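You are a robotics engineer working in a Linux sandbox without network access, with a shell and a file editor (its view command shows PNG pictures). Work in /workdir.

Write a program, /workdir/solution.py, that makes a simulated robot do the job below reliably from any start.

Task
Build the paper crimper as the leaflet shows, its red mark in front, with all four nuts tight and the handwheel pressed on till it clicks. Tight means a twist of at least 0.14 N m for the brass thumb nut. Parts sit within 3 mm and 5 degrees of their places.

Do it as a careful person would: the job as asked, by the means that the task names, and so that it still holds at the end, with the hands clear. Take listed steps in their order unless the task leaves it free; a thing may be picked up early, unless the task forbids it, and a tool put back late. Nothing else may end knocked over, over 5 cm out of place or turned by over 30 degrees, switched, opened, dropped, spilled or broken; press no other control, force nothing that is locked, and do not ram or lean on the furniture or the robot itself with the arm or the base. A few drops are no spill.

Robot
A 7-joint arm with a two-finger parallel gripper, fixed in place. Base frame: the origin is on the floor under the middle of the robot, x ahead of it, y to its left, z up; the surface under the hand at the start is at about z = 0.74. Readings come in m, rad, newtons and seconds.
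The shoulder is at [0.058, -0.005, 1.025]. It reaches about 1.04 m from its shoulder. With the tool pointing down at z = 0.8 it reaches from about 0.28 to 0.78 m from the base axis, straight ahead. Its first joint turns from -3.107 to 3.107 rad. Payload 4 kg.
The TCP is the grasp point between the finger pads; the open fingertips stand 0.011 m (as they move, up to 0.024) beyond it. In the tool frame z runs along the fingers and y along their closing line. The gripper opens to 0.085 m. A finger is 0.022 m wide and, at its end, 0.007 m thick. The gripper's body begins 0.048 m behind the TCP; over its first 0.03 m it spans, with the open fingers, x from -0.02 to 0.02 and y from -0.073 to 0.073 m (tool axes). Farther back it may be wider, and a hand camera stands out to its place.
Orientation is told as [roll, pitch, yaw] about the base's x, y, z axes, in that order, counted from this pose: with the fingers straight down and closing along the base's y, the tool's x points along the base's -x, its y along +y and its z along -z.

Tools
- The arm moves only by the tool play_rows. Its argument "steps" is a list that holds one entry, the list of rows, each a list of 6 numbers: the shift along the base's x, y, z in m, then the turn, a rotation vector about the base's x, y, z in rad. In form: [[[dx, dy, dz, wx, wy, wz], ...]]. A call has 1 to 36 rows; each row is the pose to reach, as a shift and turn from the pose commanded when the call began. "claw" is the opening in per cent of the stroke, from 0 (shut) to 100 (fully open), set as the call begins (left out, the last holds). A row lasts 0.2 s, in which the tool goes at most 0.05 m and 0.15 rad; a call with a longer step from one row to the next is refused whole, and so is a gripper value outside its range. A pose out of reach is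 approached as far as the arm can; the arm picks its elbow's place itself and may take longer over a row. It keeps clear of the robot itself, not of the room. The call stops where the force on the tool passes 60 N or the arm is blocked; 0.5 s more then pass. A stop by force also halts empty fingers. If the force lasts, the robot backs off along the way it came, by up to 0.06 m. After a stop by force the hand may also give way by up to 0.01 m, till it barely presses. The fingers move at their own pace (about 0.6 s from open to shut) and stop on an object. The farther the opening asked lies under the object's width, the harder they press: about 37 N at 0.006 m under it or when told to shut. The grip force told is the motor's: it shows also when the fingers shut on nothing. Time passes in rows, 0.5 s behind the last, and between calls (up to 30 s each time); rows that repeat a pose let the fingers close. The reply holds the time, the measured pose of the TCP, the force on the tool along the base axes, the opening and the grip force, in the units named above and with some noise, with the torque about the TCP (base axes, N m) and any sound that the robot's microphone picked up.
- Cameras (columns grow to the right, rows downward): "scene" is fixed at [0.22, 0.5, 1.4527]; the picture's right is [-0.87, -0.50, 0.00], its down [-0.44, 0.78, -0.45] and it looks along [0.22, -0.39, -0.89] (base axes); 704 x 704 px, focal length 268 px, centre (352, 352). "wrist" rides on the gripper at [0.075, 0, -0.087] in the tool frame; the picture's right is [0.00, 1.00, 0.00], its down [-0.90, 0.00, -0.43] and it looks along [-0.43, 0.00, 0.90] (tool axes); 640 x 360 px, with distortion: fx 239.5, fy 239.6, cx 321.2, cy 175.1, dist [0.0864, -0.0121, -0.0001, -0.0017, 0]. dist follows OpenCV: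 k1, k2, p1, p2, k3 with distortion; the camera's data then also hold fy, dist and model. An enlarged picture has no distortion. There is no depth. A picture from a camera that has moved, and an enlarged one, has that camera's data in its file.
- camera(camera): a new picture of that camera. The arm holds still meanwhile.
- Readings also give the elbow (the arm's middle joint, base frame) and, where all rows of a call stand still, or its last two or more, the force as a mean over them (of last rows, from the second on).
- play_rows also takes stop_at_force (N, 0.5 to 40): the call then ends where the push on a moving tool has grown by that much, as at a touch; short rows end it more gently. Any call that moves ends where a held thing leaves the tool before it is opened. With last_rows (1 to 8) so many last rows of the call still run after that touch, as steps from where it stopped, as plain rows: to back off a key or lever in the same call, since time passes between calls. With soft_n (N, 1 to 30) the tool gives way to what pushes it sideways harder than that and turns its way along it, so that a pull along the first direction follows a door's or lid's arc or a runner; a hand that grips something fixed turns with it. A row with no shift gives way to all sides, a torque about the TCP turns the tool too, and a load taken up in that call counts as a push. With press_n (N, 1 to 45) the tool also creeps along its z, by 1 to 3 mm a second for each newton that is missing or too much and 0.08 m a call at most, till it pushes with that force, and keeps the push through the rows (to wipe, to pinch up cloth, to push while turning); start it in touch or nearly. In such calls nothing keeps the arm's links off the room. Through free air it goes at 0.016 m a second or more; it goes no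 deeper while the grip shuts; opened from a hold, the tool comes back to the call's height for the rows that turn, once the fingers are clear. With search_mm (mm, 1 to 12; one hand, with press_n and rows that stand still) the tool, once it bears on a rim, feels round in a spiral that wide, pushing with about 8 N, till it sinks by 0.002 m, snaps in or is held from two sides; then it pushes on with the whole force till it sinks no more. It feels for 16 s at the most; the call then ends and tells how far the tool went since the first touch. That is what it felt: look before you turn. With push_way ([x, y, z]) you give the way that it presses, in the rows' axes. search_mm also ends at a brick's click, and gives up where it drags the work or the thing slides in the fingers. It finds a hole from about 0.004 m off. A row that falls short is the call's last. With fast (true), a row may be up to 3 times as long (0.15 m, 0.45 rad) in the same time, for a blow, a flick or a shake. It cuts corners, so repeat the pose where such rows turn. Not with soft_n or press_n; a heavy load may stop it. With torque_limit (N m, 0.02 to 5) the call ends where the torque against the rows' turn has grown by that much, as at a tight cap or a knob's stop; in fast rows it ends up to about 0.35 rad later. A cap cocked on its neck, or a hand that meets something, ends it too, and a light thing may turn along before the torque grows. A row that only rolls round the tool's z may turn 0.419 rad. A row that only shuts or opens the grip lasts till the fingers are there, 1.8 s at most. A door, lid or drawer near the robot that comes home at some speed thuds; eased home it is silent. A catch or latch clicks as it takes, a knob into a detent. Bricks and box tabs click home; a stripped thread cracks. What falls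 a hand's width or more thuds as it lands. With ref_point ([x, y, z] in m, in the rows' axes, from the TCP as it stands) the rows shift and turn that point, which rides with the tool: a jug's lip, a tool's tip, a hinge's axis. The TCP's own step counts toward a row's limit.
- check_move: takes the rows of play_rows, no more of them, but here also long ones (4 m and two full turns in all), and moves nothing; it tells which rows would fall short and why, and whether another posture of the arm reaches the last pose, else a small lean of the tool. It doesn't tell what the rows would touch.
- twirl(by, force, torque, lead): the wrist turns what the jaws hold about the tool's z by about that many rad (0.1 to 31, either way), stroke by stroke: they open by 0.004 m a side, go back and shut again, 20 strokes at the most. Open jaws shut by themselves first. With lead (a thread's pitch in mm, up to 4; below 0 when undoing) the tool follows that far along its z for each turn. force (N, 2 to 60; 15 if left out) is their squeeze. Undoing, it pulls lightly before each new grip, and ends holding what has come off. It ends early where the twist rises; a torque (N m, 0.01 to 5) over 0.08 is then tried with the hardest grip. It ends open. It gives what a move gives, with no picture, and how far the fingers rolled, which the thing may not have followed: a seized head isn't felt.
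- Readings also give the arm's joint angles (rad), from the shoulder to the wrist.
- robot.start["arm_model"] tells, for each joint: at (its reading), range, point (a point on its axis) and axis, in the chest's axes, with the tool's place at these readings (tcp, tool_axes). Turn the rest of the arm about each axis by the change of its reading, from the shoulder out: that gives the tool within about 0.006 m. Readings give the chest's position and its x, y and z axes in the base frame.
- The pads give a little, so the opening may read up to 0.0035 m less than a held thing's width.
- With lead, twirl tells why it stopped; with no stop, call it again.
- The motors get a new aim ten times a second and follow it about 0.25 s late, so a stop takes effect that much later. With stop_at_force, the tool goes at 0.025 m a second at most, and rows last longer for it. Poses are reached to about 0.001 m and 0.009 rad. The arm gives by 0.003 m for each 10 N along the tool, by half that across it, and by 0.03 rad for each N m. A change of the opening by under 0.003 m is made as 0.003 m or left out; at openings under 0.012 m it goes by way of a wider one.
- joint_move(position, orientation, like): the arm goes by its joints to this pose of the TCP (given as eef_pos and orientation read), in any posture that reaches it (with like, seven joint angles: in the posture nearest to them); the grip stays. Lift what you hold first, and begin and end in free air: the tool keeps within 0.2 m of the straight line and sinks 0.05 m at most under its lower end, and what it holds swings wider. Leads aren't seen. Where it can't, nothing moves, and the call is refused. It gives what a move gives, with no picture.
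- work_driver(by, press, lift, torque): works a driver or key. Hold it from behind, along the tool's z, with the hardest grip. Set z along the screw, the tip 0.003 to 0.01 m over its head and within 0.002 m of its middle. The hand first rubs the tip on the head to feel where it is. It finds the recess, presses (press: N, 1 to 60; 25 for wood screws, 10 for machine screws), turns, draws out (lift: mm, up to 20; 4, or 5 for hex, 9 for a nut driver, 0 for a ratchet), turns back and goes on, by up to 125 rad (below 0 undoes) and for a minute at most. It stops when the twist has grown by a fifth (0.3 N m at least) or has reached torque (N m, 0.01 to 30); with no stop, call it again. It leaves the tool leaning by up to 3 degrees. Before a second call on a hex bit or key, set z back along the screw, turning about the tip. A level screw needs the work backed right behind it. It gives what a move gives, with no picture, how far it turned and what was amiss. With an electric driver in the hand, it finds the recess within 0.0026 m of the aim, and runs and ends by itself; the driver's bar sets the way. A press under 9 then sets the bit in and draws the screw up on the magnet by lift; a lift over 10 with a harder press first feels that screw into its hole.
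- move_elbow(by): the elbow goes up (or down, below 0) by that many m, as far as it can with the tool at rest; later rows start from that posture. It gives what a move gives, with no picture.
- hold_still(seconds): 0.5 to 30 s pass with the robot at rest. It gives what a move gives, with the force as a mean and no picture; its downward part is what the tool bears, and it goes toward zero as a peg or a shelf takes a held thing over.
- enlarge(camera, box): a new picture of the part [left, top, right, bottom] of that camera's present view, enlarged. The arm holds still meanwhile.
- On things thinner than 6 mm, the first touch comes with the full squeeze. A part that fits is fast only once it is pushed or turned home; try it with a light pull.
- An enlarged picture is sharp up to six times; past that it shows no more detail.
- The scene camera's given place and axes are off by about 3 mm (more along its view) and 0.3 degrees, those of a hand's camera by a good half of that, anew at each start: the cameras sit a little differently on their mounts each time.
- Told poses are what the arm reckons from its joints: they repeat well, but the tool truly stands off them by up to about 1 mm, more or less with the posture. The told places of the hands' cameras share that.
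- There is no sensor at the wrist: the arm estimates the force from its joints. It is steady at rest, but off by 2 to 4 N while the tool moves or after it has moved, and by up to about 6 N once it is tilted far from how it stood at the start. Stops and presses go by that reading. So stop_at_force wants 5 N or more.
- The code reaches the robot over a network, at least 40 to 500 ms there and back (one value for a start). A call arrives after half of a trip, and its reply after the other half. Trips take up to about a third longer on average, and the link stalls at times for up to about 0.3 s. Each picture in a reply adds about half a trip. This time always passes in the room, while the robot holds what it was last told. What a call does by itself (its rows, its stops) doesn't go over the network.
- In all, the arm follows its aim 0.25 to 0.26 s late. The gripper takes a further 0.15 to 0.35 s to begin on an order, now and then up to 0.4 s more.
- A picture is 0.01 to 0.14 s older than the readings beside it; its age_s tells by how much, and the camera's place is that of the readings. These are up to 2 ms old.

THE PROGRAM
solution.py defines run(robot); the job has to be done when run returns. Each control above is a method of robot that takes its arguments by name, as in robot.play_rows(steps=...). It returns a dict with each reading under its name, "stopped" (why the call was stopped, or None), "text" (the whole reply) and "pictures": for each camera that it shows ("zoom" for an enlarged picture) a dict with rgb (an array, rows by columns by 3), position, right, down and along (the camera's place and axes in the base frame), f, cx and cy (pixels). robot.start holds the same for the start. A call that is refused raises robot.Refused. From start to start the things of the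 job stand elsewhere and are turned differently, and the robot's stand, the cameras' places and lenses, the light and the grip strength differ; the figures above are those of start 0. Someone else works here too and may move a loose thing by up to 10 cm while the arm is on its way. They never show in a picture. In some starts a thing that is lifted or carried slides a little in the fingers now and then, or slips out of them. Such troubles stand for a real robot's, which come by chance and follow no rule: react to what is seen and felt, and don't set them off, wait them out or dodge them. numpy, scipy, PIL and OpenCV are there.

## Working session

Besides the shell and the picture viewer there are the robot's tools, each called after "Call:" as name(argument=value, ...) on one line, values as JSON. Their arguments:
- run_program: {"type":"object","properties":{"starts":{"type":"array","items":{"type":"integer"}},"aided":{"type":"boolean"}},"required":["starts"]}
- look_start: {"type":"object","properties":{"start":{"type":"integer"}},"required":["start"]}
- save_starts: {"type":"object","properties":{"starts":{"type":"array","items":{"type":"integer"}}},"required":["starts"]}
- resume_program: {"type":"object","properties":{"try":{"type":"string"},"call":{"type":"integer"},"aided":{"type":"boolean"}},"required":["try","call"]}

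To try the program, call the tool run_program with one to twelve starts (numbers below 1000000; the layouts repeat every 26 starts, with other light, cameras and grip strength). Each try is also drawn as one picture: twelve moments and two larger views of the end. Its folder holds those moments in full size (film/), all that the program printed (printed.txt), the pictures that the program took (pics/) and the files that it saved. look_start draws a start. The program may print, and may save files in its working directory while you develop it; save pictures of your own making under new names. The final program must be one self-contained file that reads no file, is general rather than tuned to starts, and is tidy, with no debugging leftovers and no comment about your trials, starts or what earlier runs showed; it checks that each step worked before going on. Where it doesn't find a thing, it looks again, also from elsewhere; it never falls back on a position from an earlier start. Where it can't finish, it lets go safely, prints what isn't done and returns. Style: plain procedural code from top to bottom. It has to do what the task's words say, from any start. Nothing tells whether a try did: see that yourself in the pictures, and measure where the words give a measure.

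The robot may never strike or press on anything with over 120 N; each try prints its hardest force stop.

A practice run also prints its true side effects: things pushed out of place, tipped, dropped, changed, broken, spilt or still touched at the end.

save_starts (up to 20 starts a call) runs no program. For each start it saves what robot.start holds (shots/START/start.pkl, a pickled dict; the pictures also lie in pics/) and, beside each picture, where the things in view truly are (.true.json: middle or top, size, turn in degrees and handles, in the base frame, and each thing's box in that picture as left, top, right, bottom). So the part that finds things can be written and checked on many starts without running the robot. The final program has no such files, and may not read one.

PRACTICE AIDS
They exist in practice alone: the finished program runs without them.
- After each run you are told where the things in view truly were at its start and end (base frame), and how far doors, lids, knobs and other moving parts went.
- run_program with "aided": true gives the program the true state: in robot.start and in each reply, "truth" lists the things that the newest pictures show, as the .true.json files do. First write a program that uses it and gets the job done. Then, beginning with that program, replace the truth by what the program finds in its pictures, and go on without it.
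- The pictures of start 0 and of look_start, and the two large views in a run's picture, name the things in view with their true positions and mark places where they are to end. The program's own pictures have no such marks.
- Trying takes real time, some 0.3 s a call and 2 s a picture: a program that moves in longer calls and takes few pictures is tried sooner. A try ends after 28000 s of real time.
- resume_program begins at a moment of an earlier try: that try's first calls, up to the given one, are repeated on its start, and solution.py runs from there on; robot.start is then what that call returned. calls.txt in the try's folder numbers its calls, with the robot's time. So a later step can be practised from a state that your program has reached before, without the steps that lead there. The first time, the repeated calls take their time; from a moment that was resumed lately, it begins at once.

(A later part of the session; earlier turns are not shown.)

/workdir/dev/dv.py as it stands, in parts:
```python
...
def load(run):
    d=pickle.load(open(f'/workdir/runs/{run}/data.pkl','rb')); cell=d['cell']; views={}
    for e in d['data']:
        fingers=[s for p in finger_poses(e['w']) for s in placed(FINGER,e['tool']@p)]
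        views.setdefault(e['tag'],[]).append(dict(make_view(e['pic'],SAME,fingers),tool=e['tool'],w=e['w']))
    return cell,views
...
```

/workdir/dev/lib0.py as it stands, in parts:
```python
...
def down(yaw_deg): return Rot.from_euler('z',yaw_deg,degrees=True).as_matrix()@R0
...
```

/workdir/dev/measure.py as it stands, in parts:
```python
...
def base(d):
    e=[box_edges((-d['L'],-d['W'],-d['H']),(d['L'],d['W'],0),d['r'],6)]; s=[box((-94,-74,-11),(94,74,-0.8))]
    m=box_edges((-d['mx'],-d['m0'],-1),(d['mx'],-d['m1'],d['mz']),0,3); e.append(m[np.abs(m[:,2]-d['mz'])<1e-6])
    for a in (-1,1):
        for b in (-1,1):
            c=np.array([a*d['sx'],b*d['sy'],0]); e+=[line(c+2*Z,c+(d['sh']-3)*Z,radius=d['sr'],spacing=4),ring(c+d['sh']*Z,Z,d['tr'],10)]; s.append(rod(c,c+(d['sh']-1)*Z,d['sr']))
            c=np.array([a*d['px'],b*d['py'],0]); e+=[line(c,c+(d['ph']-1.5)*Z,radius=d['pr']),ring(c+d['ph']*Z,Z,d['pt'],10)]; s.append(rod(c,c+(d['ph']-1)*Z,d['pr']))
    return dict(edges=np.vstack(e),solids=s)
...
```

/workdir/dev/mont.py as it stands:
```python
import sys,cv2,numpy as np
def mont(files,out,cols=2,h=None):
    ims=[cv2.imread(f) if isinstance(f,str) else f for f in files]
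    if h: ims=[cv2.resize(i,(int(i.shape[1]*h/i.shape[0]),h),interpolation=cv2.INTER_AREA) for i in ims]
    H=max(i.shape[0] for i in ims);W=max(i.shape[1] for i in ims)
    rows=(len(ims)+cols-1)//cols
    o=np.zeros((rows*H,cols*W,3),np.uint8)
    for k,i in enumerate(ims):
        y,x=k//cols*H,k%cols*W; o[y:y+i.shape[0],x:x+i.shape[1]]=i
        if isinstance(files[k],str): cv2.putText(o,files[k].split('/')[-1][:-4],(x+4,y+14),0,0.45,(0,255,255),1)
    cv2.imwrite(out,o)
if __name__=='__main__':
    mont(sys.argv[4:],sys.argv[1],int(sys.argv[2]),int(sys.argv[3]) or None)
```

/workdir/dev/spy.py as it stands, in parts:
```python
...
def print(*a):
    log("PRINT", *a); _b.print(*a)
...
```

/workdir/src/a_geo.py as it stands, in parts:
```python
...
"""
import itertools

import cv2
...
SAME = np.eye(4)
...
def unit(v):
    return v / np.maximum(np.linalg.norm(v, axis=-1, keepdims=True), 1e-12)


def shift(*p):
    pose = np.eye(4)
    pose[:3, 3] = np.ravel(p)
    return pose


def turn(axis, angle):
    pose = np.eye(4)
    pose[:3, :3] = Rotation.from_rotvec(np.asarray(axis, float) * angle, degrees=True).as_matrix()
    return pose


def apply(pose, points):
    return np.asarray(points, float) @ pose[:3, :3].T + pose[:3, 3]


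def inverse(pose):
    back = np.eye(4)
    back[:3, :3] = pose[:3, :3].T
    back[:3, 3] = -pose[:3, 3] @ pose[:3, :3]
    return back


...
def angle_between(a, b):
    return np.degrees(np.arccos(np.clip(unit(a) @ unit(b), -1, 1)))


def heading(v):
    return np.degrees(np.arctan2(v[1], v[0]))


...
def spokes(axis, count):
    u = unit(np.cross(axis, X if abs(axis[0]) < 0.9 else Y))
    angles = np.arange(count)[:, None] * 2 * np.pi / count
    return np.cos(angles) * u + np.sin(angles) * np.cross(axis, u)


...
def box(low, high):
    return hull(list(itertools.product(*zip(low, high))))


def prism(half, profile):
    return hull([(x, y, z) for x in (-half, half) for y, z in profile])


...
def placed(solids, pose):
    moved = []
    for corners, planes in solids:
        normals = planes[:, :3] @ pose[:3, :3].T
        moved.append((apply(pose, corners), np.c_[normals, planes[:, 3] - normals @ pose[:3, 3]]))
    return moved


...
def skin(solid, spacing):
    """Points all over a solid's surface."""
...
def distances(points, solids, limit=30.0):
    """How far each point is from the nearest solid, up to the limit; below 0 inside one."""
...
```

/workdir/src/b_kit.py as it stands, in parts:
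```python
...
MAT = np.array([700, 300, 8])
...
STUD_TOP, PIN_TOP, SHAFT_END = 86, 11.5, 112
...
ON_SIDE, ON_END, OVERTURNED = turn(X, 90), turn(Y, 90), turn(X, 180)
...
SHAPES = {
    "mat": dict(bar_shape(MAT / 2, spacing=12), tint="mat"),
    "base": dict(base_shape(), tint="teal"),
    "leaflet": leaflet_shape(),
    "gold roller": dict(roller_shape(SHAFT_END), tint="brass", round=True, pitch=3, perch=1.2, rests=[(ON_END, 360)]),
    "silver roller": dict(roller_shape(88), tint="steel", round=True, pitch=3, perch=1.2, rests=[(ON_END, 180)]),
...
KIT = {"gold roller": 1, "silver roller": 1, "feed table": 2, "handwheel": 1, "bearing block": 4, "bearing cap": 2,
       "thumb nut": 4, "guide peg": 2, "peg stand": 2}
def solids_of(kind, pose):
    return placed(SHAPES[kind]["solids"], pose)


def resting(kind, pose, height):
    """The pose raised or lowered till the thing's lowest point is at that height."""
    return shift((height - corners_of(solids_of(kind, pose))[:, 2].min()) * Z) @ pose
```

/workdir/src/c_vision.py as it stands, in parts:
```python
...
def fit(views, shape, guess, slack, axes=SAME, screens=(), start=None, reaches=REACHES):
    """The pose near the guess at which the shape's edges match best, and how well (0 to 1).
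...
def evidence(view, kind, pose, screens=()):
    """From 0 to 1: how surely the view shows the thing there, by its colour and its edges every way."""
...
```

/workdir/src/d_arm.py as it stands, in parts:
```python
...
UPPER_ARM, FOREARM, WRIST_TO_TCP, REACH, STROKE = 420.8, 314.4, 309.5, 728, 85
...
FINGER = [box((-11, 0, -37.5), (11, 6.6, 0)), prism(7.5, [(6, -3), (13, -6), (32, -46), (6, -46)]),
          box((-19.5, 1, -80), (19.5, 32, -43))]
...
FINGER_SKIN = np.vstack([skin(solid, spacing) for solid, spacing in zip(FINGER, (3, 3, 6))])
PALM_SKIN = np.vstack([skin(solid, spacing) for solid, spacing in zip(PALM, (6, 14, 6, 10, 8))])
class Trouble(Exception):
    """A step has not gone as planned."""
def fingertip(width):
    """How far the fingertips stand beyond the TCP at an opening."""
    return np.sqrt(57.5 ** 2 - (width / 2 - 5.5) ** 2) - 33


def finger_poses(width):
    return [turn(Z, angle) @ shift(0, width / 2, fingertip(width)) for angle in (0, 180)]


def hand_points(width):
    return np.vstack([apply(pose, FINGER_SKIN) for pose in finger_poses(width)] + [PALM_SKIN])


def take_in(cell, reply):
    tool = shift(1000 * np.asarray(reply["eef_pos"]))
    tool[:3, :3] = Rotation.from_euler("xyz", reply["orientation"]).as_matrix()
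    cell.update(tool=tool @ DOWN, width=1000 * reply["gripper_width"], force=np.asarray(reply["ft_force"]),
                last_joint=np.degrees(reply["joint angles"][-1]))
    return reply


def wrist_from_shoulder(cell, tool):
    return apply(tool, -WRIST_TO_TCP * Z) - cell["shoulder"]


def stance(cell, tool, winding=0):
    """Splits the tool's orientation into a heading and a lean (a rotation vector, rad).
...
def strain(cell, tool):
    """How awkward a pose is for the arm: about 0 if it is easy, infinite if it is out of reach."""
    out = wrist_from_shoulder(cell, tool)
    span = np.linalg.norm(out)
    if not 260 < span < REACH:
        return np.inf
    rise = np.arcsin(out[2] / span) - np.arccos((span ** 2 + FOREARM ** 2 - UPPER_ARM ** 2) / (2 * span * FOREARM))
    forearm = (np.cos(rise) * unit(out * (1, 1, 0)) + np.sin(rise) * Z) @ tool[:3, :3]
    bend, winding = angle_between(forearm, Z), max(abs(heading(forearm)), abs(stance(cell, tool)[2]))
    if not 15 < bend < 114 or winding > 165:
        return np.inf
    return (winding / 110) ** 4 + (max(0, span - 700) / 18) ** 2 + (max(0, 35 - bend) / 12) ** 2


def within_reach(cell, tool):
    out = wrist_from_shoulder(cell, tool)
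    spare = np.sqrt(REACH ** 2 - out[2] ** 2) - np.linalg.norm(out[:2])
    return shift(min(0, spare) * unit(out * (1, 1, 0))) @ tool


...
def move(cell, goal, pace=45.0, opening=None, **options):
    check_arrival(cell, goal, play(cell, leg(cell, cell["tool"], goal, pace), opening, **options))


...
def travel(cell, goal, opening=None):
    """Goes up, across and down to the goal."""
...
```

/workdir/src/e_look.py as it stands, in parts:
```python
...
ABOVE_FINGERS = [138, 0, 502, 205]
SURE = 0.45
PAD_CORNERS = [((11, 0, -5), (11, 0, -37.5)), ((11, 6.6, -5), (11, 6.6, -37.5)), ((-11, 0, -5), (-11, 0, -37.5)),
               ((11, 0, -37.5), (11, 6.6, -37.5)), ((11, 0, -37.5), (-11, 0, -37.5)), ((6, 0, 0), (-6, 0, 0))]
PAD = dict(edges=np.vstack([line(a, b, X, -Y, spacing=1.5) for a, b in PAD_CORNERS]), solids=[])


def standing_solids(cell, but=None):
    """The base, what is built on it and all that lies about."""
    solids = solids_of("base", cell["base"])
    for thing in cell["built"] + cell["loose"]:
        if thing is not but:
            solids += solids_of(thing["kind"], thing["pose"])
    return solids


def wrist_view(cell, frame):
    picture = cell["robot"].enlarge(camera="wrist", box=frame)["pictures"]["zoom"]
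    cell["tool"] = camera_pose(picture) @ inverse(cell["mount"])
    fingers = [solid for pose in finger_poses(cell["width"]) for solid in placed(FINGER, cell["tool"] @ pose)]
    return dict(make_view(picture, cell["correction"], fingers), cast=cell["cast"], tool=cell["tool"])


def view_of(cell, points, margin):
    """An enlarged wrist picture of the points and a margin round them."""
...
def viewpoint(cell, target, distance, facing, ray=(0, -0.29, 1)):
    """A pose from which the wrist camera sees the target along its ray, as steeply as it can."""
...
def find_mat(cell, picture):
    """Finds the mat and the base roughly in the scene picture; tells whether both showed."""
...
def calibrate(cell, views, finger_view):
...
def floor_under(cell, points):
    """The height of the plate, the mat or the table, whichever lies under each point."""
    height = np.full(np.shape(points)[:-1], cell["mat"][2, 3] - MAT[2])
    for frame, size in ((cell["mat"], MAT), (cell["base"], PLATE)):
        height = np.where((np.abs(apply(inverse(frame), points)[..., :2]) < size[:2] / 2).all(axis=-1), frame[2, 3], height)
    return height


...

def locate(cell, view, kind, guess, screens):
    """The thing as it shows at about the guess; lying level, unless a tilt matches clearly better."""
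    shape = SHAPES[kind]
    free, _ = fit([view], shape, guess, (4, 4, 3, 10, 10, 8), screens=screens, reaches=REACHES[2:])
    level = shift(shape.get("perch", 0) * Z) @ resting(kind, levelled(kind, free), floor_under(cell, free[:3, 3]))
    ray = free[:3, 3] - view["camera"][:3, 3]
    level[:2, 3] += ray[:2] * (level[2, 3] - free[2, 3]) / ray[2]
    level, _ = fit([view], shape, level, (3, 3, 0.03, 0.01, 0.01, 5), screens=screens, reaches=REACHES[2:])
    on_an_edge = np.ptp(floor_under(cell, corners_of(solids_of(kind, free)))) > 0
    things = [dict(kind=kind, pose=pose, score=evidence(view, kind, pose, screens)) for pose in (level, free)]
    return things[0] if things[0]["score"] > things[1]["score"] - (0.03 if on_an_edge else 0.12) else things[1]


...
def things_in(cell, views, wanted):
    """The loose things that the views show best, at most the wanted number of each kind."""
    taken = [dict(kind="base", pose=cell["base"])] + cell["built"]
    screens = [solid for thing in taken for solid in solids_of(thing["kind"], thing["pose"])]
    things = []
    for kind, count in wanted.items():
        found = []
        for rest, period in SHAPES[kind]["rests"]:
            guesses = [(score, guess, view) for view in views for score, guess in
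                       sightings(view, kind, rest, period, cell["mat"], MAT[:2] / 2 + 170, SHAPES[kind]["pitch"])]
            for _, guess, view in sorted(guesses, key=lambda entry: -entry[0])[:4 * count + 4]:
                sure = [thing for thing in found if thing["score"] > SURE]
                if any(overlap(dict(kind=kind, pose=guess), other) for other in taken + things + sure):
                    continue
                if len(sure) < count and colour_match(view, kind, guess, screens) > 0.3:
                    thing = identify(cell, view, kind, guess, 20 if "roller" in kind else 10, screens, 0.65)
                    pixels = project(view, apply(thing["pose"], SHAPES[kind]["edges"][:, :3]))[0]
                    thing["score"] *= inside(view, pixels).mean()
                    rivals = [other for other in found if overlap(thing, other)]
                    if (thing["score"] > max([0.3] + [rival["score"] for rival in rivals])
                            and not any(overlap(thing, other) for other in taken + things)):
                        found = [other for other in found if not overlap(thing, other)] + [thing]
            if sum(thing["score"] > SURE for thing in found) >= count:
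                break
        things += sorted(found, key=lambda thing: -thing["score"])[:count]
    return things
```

View /tmp/a.png

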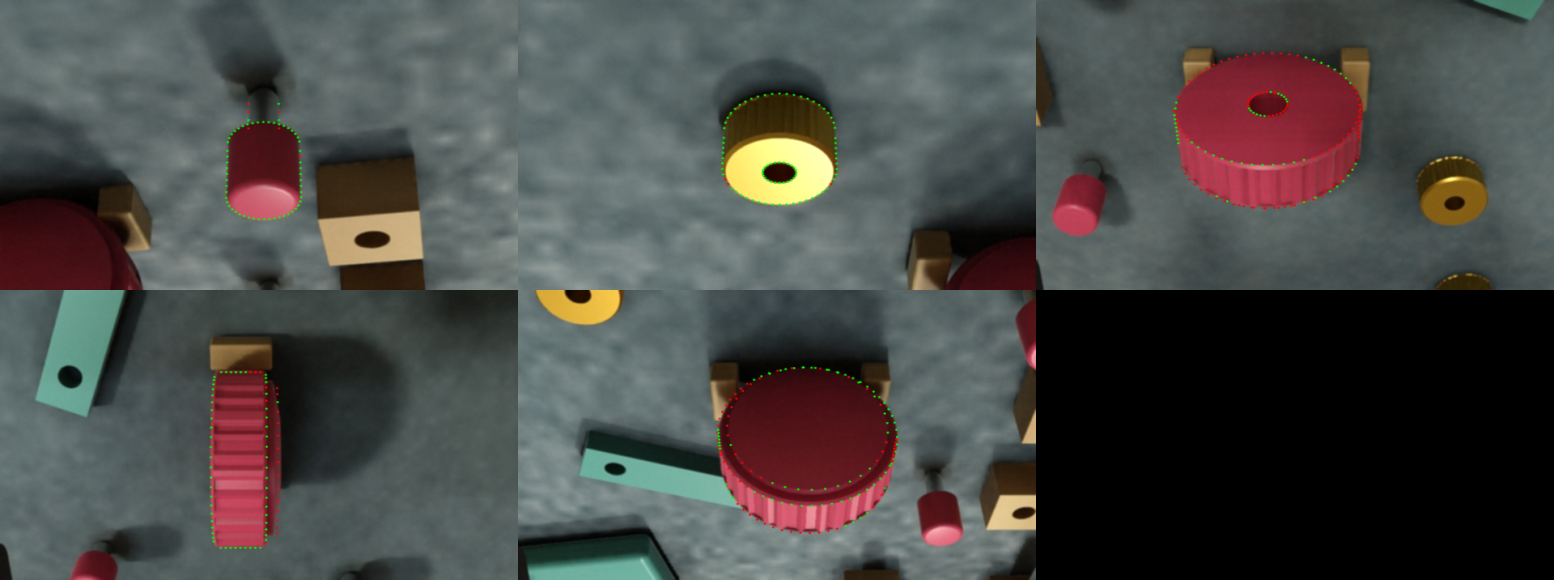

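```bash
cd /workdir && python3 - <<'E'
p='src/d_arm.py'; s=open(p).read()
i=s.index('def hand_points'); j=s.index('def take_in')
s=s[:i]+'''@functools.lru_cache
def hand_points(width):
    """Points on the fingers, on the links that join them to the palm, and on the rest of the hand."""
    joints = (width / 2 + 7.5, fingertip(width) - 45), (13, -78)
    link = skin(prism(19.5, [(y + dy, z + dz) for y, z in joints for dy, dz in 7 * spokes(Z, 8)[:, :2]]), 5)
    return np.vstack([apply(pose, FINGER_SKIN) for pose in finger_poses(width)] + [link, link * (1, -1, 1), PALM_SKIN])


'''+s[j:]
i=s.index('def within_reach'); j=s.index('def leg')
s=s[:i]+'''def within_reach(cell, tool, pivot=None):
    """The tool leaned outward about the pivot (its fingertips, if none is given) as far as it must."""
    out = wrist_from_shoulder(cell, tool)
    pivot = apply(tool, 20 * Z) if pivot is None else pivot
    leaned, angle = tool, 0
    while np.linalg.norm(wrist_from_shoulder(cell, leaned)) > REACH and angle < 25:
        angle += max(0.1, (np.linalg.norm(wrist_from_shoulder(cell, leaned)) - REACH) / 7)
        leaned = shift(pivot) @ turn(unit(np.cross(out, Z)), angle) @ shift(-pivot) @ tool
    return leaned


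'''+s[j:]
s=s.replace("if not 260 < span < REACH:","if not 260 < span <= REACH:")
open(p,'w').write(s)
p='src/a_geo.py'; s=open(p).read()
s=s.replace("import itertools\n","import functools\nimport itertools\n")
open(p,'w').write(s)

p='src/e_look.py'; s=open(p).read()
i=s.index('def standing_solids'); j=s.index('def wrist_view')
s=s[:i]+'''def crimper(cell):
    """The base and the parts that are on it so far."""
    built = [dict(kind=step["kind"], pose=cell["base"] @ step["pose"]) for step in cell["built"]]
    return [dict(kind="base", pose=cell["base"])] + built


def solids_in(things):
    return [solid for thing in things for solid in solids_of(thing["kind"], thing["pose"])]


'''+s[j:]
s=s.replace('''    fingers = [solid for pose in finger_poses(cell["width"]) for solid in placed(FINGER, cell["tool"] @ pose)]
''','''    fingers = [solid for pose in finger_poses(cell["width"]) for solid in placed(FINGER, cell["tool"] @ pose)]
''')
s=s.replace('''    taken = [dict(kind="base", pose=cell["base"])] + cell["built"]
    screens = [solid for thing in taken for solid in solids_of(thing["kind"], thing["pose"])]
    things = []
''','''    taken, things = crimper(cell), []
    screens = solids_in(taken)
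''')
s=s.replace('''    things = [dict(kind=kind, pose=pose, score=evidence(view, kind, pose, screens)) for pose in (level, free)]
''','''    things = [dict(kind=kind, pose=unspun(kind, pose), score=evidence(view, kind, pose, screens)) for pose in (level, free)]
''')
s=s.replace('''def locate(''','''def unspun(kind, pose):
    """A round thing that lies is spun about its axis till its x points down."""
    if "round" in SHAPES[kind] and abs(pose[2, 2]) < 0.9:
        return pose @ turn(Z, heading(-pose[2, :2]))
    return pose


def locate(''')
s+='''

def get_bearings(cell):
    """Finds the mat, the leaflet and the base, and the wrist camera's true place on the hand."""
    for sweep in (0, -60, 110):
        if sweep:
            move(cell, turn(Z, sweep) @ cell["tool"])
        if not find_mat(cell, cell["robot"].camera(camera="scene")["pictures"]["scene"]):
            continue
        middle, views = cell["base"][:3, 3], []
        for angle, distance in ((80, 285), (0, 250), (-80, 285)):
            facing = heading(middle) + (angle if not views and cell["last_joint"] > 0 else 0)
            side = side if views else np.sign(cell["last_joint"] + 1e-6)
            travel(cell, viewpoint(cell, middle, distance, heading(middle) + side * angle), STROKE)
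            views.append(wrist_view(cell, ABOVE_FINGERS))
        travel(cell, viewpoint(cell, middle, 270, heading(middle), (0, 0.2, 1)), 40)
        pads = np.vstack([apply(cell["tool"] @ pose, FINGER[0][0]) for pose in finger_poses(cell["width"])])
        if calibrate(cell, views, view_of(cell, pads, 4)):
            return
    raise Trouble("the base was not found")


def holders_of(thing):
    """The cradles of a roller or the chocks of the wheel, as they stand at the start."""
    if "roller" in thing["kind"]:
        boxes = [box((0, -13, z - 6), (17, 13, z + 6)) for z in (-73, 73)]
    elif thing["kind"] == "handwheel":
        boxes = [box((13, y - 5, -9), (25, y + 5, 9)) for y in (-25, 25)]
    else:
        boxes = []
    return placed(boxes, thing["pose"])


def survey(cell):
    """Looks all over the mat and round it, and from further off too while a part is missing."""
    wanted = {kind: count - sum(step["kind"] == kind for step in cell["built"]) for kind, count in KIT.items()}
    wanted = {kind: count for kind, count in wanted.items() if count}
    views = []
    for stations in STATIONS:
        for x, y in stations:
            travel(cell, viewpoint(cell, apply(cell["mat"], (x, y, 0)), 350, heading(cell["mat"][:, 1])), STROKE)
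            views.append(wrist_view(cell, ABOVE_FINGERS))
        mat, match = fit(views, SHAPES["mat"], cell["mat"] @ shift(-MAT[2] / 2 * Z), (6, 6, 0.01, 0.001, 0.001, 1),
                         reaches=(10, 8, 6, 4, 3, 2, 1.5, 1))
        if match > 0.3:
            cell["mat"] = mat @ shift(MAT[2] / 2 * Z)
        cell["loose"] = things_in(cell, views, wanted)
        if sum(thing["score"] > 0.35 for thing in cell["loose"]) == sum(wanted.values()):
            break
    if cell["holders"] is None:
        cell["holders"] = [solid for thing in cell["loose"] for solid in holders_of(thing)]
'''
s=s.replace('''            facing = heading(middle) + (angle if not views and cell["last_joint"] > 0 else 0)
            side = side if views else np.sign(cell["last_joint"] + 1e-6)
''','').replace('''        middle, views = cell["base"][:3, 3], []
''','''        middle, side, views = cell["base"][:3, 3], np.copysign(1, cell["last_joint"]), []
''')
s=s.replace("SURE = 0.45\n",'''SURE = 0.45
STATIONS = [[(0, 135), (260, 135), (260, -60), (0, -60), (-260, -60), (-260, 135)],
            [(-380, 220), (-380, 30), (-130, 40), (130, 40), (380, 30), (330, 220)]]
''')
open(p,'w').write(s)
E
cat > src/f_plan.py <<'E'


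# ---------------------------------------------------------------- the leaflet's steps
# entry: how far before its place a part first meets the crimper. way: how it goes on from there.
# anchor: the earlier part that it goes onto, if that is not the base.

def step_for(name, kind, pose, entry, **more):
    return dict(dict(name=name, kind=kind, pose=pose, entry=entry, way=-Z, anchor=None, steepest=62), **more)


SIDES = {"left": -1, "right": 1}
ENDS = {"front": -1, "rear": 1}
FRONT_TABLE = step_for("front feed table", "feed table", shift(0, -44, 20.5), PIN_TOP)
GOLD_ROLLER = step_for("gold roller", "gold roller", shift(0, 0, 58.5) @ ON_END, 21)
STEPS = [
    *(step_for(f"lower {side} block", "bearing block", shift(75 * x, 0, 16) @ turn(Z, 90), 86) for side, x in SIDES.items()),
    step_for("silver roller", "silver roller", shift(0, 0, 26.5) @ ON_END, 21),
    FRONT_TABLE,
    step_for("rear feed table", "feed table", shift(0, 44, 20.5), PIN_TOP),
    *(step_for(f"upper {side} block", "bearing block", shift(75 * x, 0, 48) @ turn(Z, 90), 54) for side, x in SIDES.items()),
    GOLD_ROLLER,
    *(step_for(f"{side} cap", "bearing cap", shift(75 * x, 0, 68) @ turn(Z, 90), 22) for side, x in SIDES.items()),
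    *(step_for(f"{end} {side} nut", "thumb nut", shift(75 * x, 24 * y, 77.5), 14, steepest=1)
      for side, x in SIDES.items() for end, y in ENDS.items()),
    step_for("handwheel", "handwheel", shift(105, 0, 58.5) @ ON_END, 14, way=-X, anchor=GOLD_ROLLER),
    *(step_for(f"{side} peg", "guide peg", shift(42 * x, -44, 48), 12, anchor=FRONT_TABLE) for side, x in SIDES.items()),
]


# ---------------------------------------------------------------- choosing a grasp
# A hold: the turns about the part's z from closing along its y, the width, half the size of what
# the pads touch, the points aimed at, how far the fingertips go past them, and a cost.

ALL_ROUND = range(0, 360, 15)
MIDDLE = [(0, 0, 0)]
HOLDS = {
    "bearing block": [((0, 180), 16, (35, 16), MIDDLE, (0, -5), 0),
                      ((90, 270), 70, (8, 16), [(0, 0, 0), (0, 0, 8)], (5, 2, -1), 1.5)],
    "bearing cap": [((90, 270), 70, (8, 4), MIDDLE, (2.5, 1), 0),
                    ((0, 180), 16, (35, 4), [(0, 0, 0), (-27, 0, 0), (27, 0, 0)], (2.5, 1), 1.5)],
    "feed table": [((0, 180), 40, (58, 20.5), MIDDLE, (-6, -11, -13.5), 0)],
    "silver roller": [(ALL_ROUND, 31, (0, 66), MIDDLE, (8, 5), 0)],
    "gold roller": [(ALL_ROUND, 31, (0, 66), MIDDLE, (8, 5), 0)],
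    "thumb nut": [(ALL_ROUND, 22, (0, 5.5), MIDDLE, (2.5, 0), 0)],
    "handwheel": [(ALL_ROUND, 50, (0, 7), MIDDLE, (8, 5, 2), 0)],
    "guide peg": [(ALL_ROUND, 14, (0, 7), [(0, 0, 0), (0, 0, 3)], (4.5, 2, 0), 0)],
}


@functools.lru_cache
def grasps(kind):
    """Every way to hold a part: the tool's pose in the part's frame, the width, and a cost."""
    found = []
    for angles, width, (x, z), aims, pasts, cost in HOLDS[kind]:
        face = np.array(list(itertools.product(np.linspace(-x, x, 15), [0], np.linspace(-z, z, 15))))
        spins = [turn(Z, angle) for angle in angles]
        for aim, past, lean in itertools.product(aims, pasts, range(0, 360, 5)):
            tool = shift(aim) @ turn(Y, lean) @ OVERTURNED @ shift((past - fingertip(width)) * Z)
            touched = apply(inverse(tool), face)
            bite = min(16, fingertip(width) - touched[np.abs(touched[:, 0]) < 10, 2].min())
            if bite > 3.5:
                found += [dict(grasp=spin @ tool, width=width, cost=cost + 12 / bite) for spin in spins]
    return found


def alike_poses(kind, pose):
    """The poses in which the part would look the same."""
    spins = [turn(Z, angle) for angle in (ALL_ROUND if "round" in SHAPES[kind] else (0, 180))]
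    flips = [SAME] if kind == "bearing block" or "ends differ" in SHAPES[kind] else [SAME, OVERTURNED]
    return [pose @ flip @ spin for flip in flips for spin in spins]


def obstacles(cell, but=None):
    leaflet = [(corners, planes - (0, 0, 0, 10)) for corners, planes in solids_of("leaflet", cell["leaflet"])]
    return solids_in(crimper(cell) + [thing for thing in cell["loose"] if thing is not but]) + cell["holders"] + leaflet


def room_cost(cell, tool, width, gaps, solids, least):
    """What it costs the hand to be at the pose, with the best of the gaps beside the part; and that gap."""
    reached = within_reach(cell, tool)
    lean = angle_between(reached[:3, 2], tool[:3, 2])
    cost = strain(cell, reached) + 2 * lean if lean <= 3 else np.inf
    if cost == np.inf:
        return np.inf, None
    shut = apply(reached, hand_points(width))
    options = [(np.inf, None)]
    for gap in gaps:
        points = np.vstack([shut, apply(reached, hand_points(min(STROKE, width + gap)))])
        low = points[points[:, 2] < cell["base"][2, 3] + 2]
        if (low[:, 2] - floor_under(cell, low) < 1).any():
            continue
        points = np.vstack([points, points[points[:, 2] < cell["base"][2, 3] + STUD_TOP] + 12 * Z])
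        room = distances(points, solids, 10.0).min()
        if room > least:
            options.append((cost + 6 / (room + 1 - least) + 6 / gap, gap))
        if room == 10:
            break
    return min(options, key=lambda option: option[0])


def near(solids, point):
    return [solid for solid in solids if distances(point[None], [solid], 250.0)[0] < 250]


def tilt_cost(tools, steepest):
    tilt = np.degrees(np.arccos(np.clip(-tools[..., 2, 2], -1, 1)))
    return np.where(tilt <= steepest, (tilt / 22) ** 2 + tilt / 30, np.inf)


def best_goal(cell, option, goals, steepest, solids, known):
    """Of the goals the one to which a part so held is best brought: the cost, the goal, the gap to let go."""
    best = np.inf, None, None
    tools = np.array(goals) @ option["grasp"]
    for goal, tool, cost in zip(goals, tools, tilt_cost(tools, steepest)):
        if cost < best[0]:
            key = (tool.round(2) + 0.0).tobytes()
            if key not in known:
                known[key] = room_cost(cell, tool, option["width"], (8, 4), solids, 0.2)
            if cost + known[key][0] < best[0]:
                best = cost + known[key][0], goal, known[key][1]
    return best


def plan_for(cell, thing, goals, steepest, limit=40):
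    """The best way to take the thing to one of the goals, or None if all cost more than the limit."""
    solids = obstacles(cell, thing)
    here, there = near(solids, thing["pose"][:3, 3]), near(solids, goals[0][:3, 3])
    options = grasps(thing["kind"])
    tools = np.array([option["grasp"] for option in options])
    least_after = np.min([tilt_cost(goal @ tools, steepest) for goal in goals], axis=0)
    before = tilt_cost(thing["pose"] @ tools, 62) + [option["cost"] for option in options]
    best, known = None, {}
    for i in np.argsort(before + least_after):
        if before[i] + least_after[i] + 2 >= limit:
            break
        after, goal, release = best_goal(cell, options[i], goals, steepest, there, known)
        if before[i] + after + 1 < limit:
            cost, gap = room_cost(cell, thing["pose"] @ tools[i], options[i]["width"], (14, 7), here, 1.0)
            if before[i] + after + cost < limit:
                limit = before[i] + after + cost
                best = dict(options[i], thing=thing, cost=limit, goal=goal, gap=gap, release=release)
    return best


def free_spot(cell, kind, but=None):
    """Poses for a part set down in its usual way where the mat is clear and handy."""
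    spots = apply(cell["mat"], list(itertools.product(range(-290, 291, 10), range(-90, 91, 10), [6])))
    room = distances(spots, obstacles(cell, but), 120.0)
    spot = spots[np.argmax(room - 0.2 * np.abs(np.linalg.norm(spots[:, :2], axis=1) - 520))]
    rest = resting(kind, shift(spot) @ SHAPES[kind]["rests"][0][0], cell["mat"][2, 3])
    flips = alike_poses(kind, SAME)[::len(ALL_ROUND) if "round" in SHAPES[kind] else 2]
    return [shift(spot) @ turn(Z, angle) @ shift(-spot) @ rest @ flip for angle in range(0, 360, 30) for flip in flips]


def choose_plan(cell, step, things):
    """How to get one of the things to the step's place: at once, or by first setting it down nearby."""
    seats = alike_poses(step["kind"], cell["base"] @ step["pose"])
    best = None
    for thing in things:
        best = plan_for(cell, thing, seats, step["steepest"], best["cost"] if best else 40) or best
    if best:
        best["direct"] = True
    if step["kind"] != "guide peg" and (not best or best["cost"] > 24):
        for thing in things:
            limit = best["cost"] - 10 * best["direct"] if best else 40
            plan = plan_for(cell, thing, free_spot(cell, step["kind"], thing), 62, limit)
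            best = dict(plan, direct=False) if plan else best
    return best
E
cat > /tmp/t10.py <<'E'
exec(open('dev/dv.py').read())
for s in map(int,sys.argv[1:]):
    cell=pickle.load(open(f'/tmp/cell{s}.pkl','rb'))
    cell['holders']=[so for t in cell['loose'] for so in holders_of(t)]
    for t in cell['loose']:
        if t['kind'] in('thumb nut','guide peg') and abs(t['pose'][2,2])>.9: t['pose']=resting(t['kind'],shift(t['pose'][:3,3]),floor_under(cell,t['pose'][:3,3]))
    out=[]
    for step in STEPS:
        for k in range(2):
            t0=time.time()
            p=choose_plan(cell,step,[t for t in cell['loose'] if t['kind']==step['kind']])
            if p is None: out.append(f"\n  {step['name']}: NONE ({time.time()-t0:.0f}s)\n"); break
            a=p['thing']['pose']@p['grasp']; b=p['goal']@p['grasp']
            d=f"{step['name']}: c{p['cost']:.0f} w{p['width']} gap{p['gap']}/{p['release']} tilt {angle_between(a[:3,2],-Z):.0f}/{angle_between(b[:3,2],-Z):.0f} wind {stance(cell,a)[2]:.0f}/{stance(cell,b)[2]:.0f} tip {apply(inverse(cell['base'])@b,fingertip(p['width'])*Z)[2]:.0f} {'' if p['direct'] else 'SETDOWN'} ({time.time()-t0:.0f}s)"
            if len(sys.argv)==2 or p['cost']>11 or not p['direct'] or time.time()-t0>4: out.append(d)
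            if p['direct']: cell['loose']=[t for t in cell['loose'] if t is not p['thing']]; break
            p['thing']['pose']=unspun(step['kind'],p['goal'])
        cell['built'].append(step)
    print('START',s,'\n   '.join(['']+out))
E
python3 /tmp/t10.py 0
```

```text
START 0 
   lower left block: c3 w16 gap14/8 tilt 0/0 wind -17/25 tip 16  (2s)
   lower right block: c3 w16 gap14/8 tilt 0/0 wind -25/11 tip 16  (0s)
   silver roller: c5 w31 gap14/8 tilt 6/0 wind -82/-72 tip 18  (1s)
   front feed table: c7 w40 gap14/4 tilt 0/0 wind 0/-73 tip 34  (4s)
   rear feed table: c7 w40 gap14/4 tilt 0/0 wind 73/-70 tip 34  (2s)
   upper left block: c3 w16 gap14/8 tilt 0/0 wind 29/25 tip 48  (0s)
   upper right block: c4 w16 gap14/8 tilt 0/0 wind -82/11 tip 48  (0s)
   gold roller: c5 w31 gap14/8 tilt 8/0 wind 99/-72 tip 50  (1s)
   left cap: c6 w70 gap14/8 tilt 0/0 wind -85/-65 tip 67  (7s)
   right cap: c10 w16 gap14/8 tilt 7/15 wind 34/14 tip 67  (2s)
   front left nut: c5 w22 gap14/8 tilt 0/0 wind 2/-6 tip 75  (6s)
   rear left nut: c5 w22 gap14/8 tilt 0/0 wind 6/11 tip 75  (5s)
   front right nut: c5 w22 gap14/8 tilt 0/0 wind -12/-5 tip 75  (3s)
   rear right nut: c5 w22 gap14/8 tilt 0/0 wind -1/-4 tip 75  (1s)
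   handwheel: c6 w50 gap14/8 tilt 1/0 wind -58/98 tip 51  (3s)
   left peg: c5 w14 gap14/8 tilt 0/0 wind -7/51 tip 46  (29s)
   right peg: c4 w14 gap14/8 tilt 0/0 wind 29/-32 tip 46  (10s)
```

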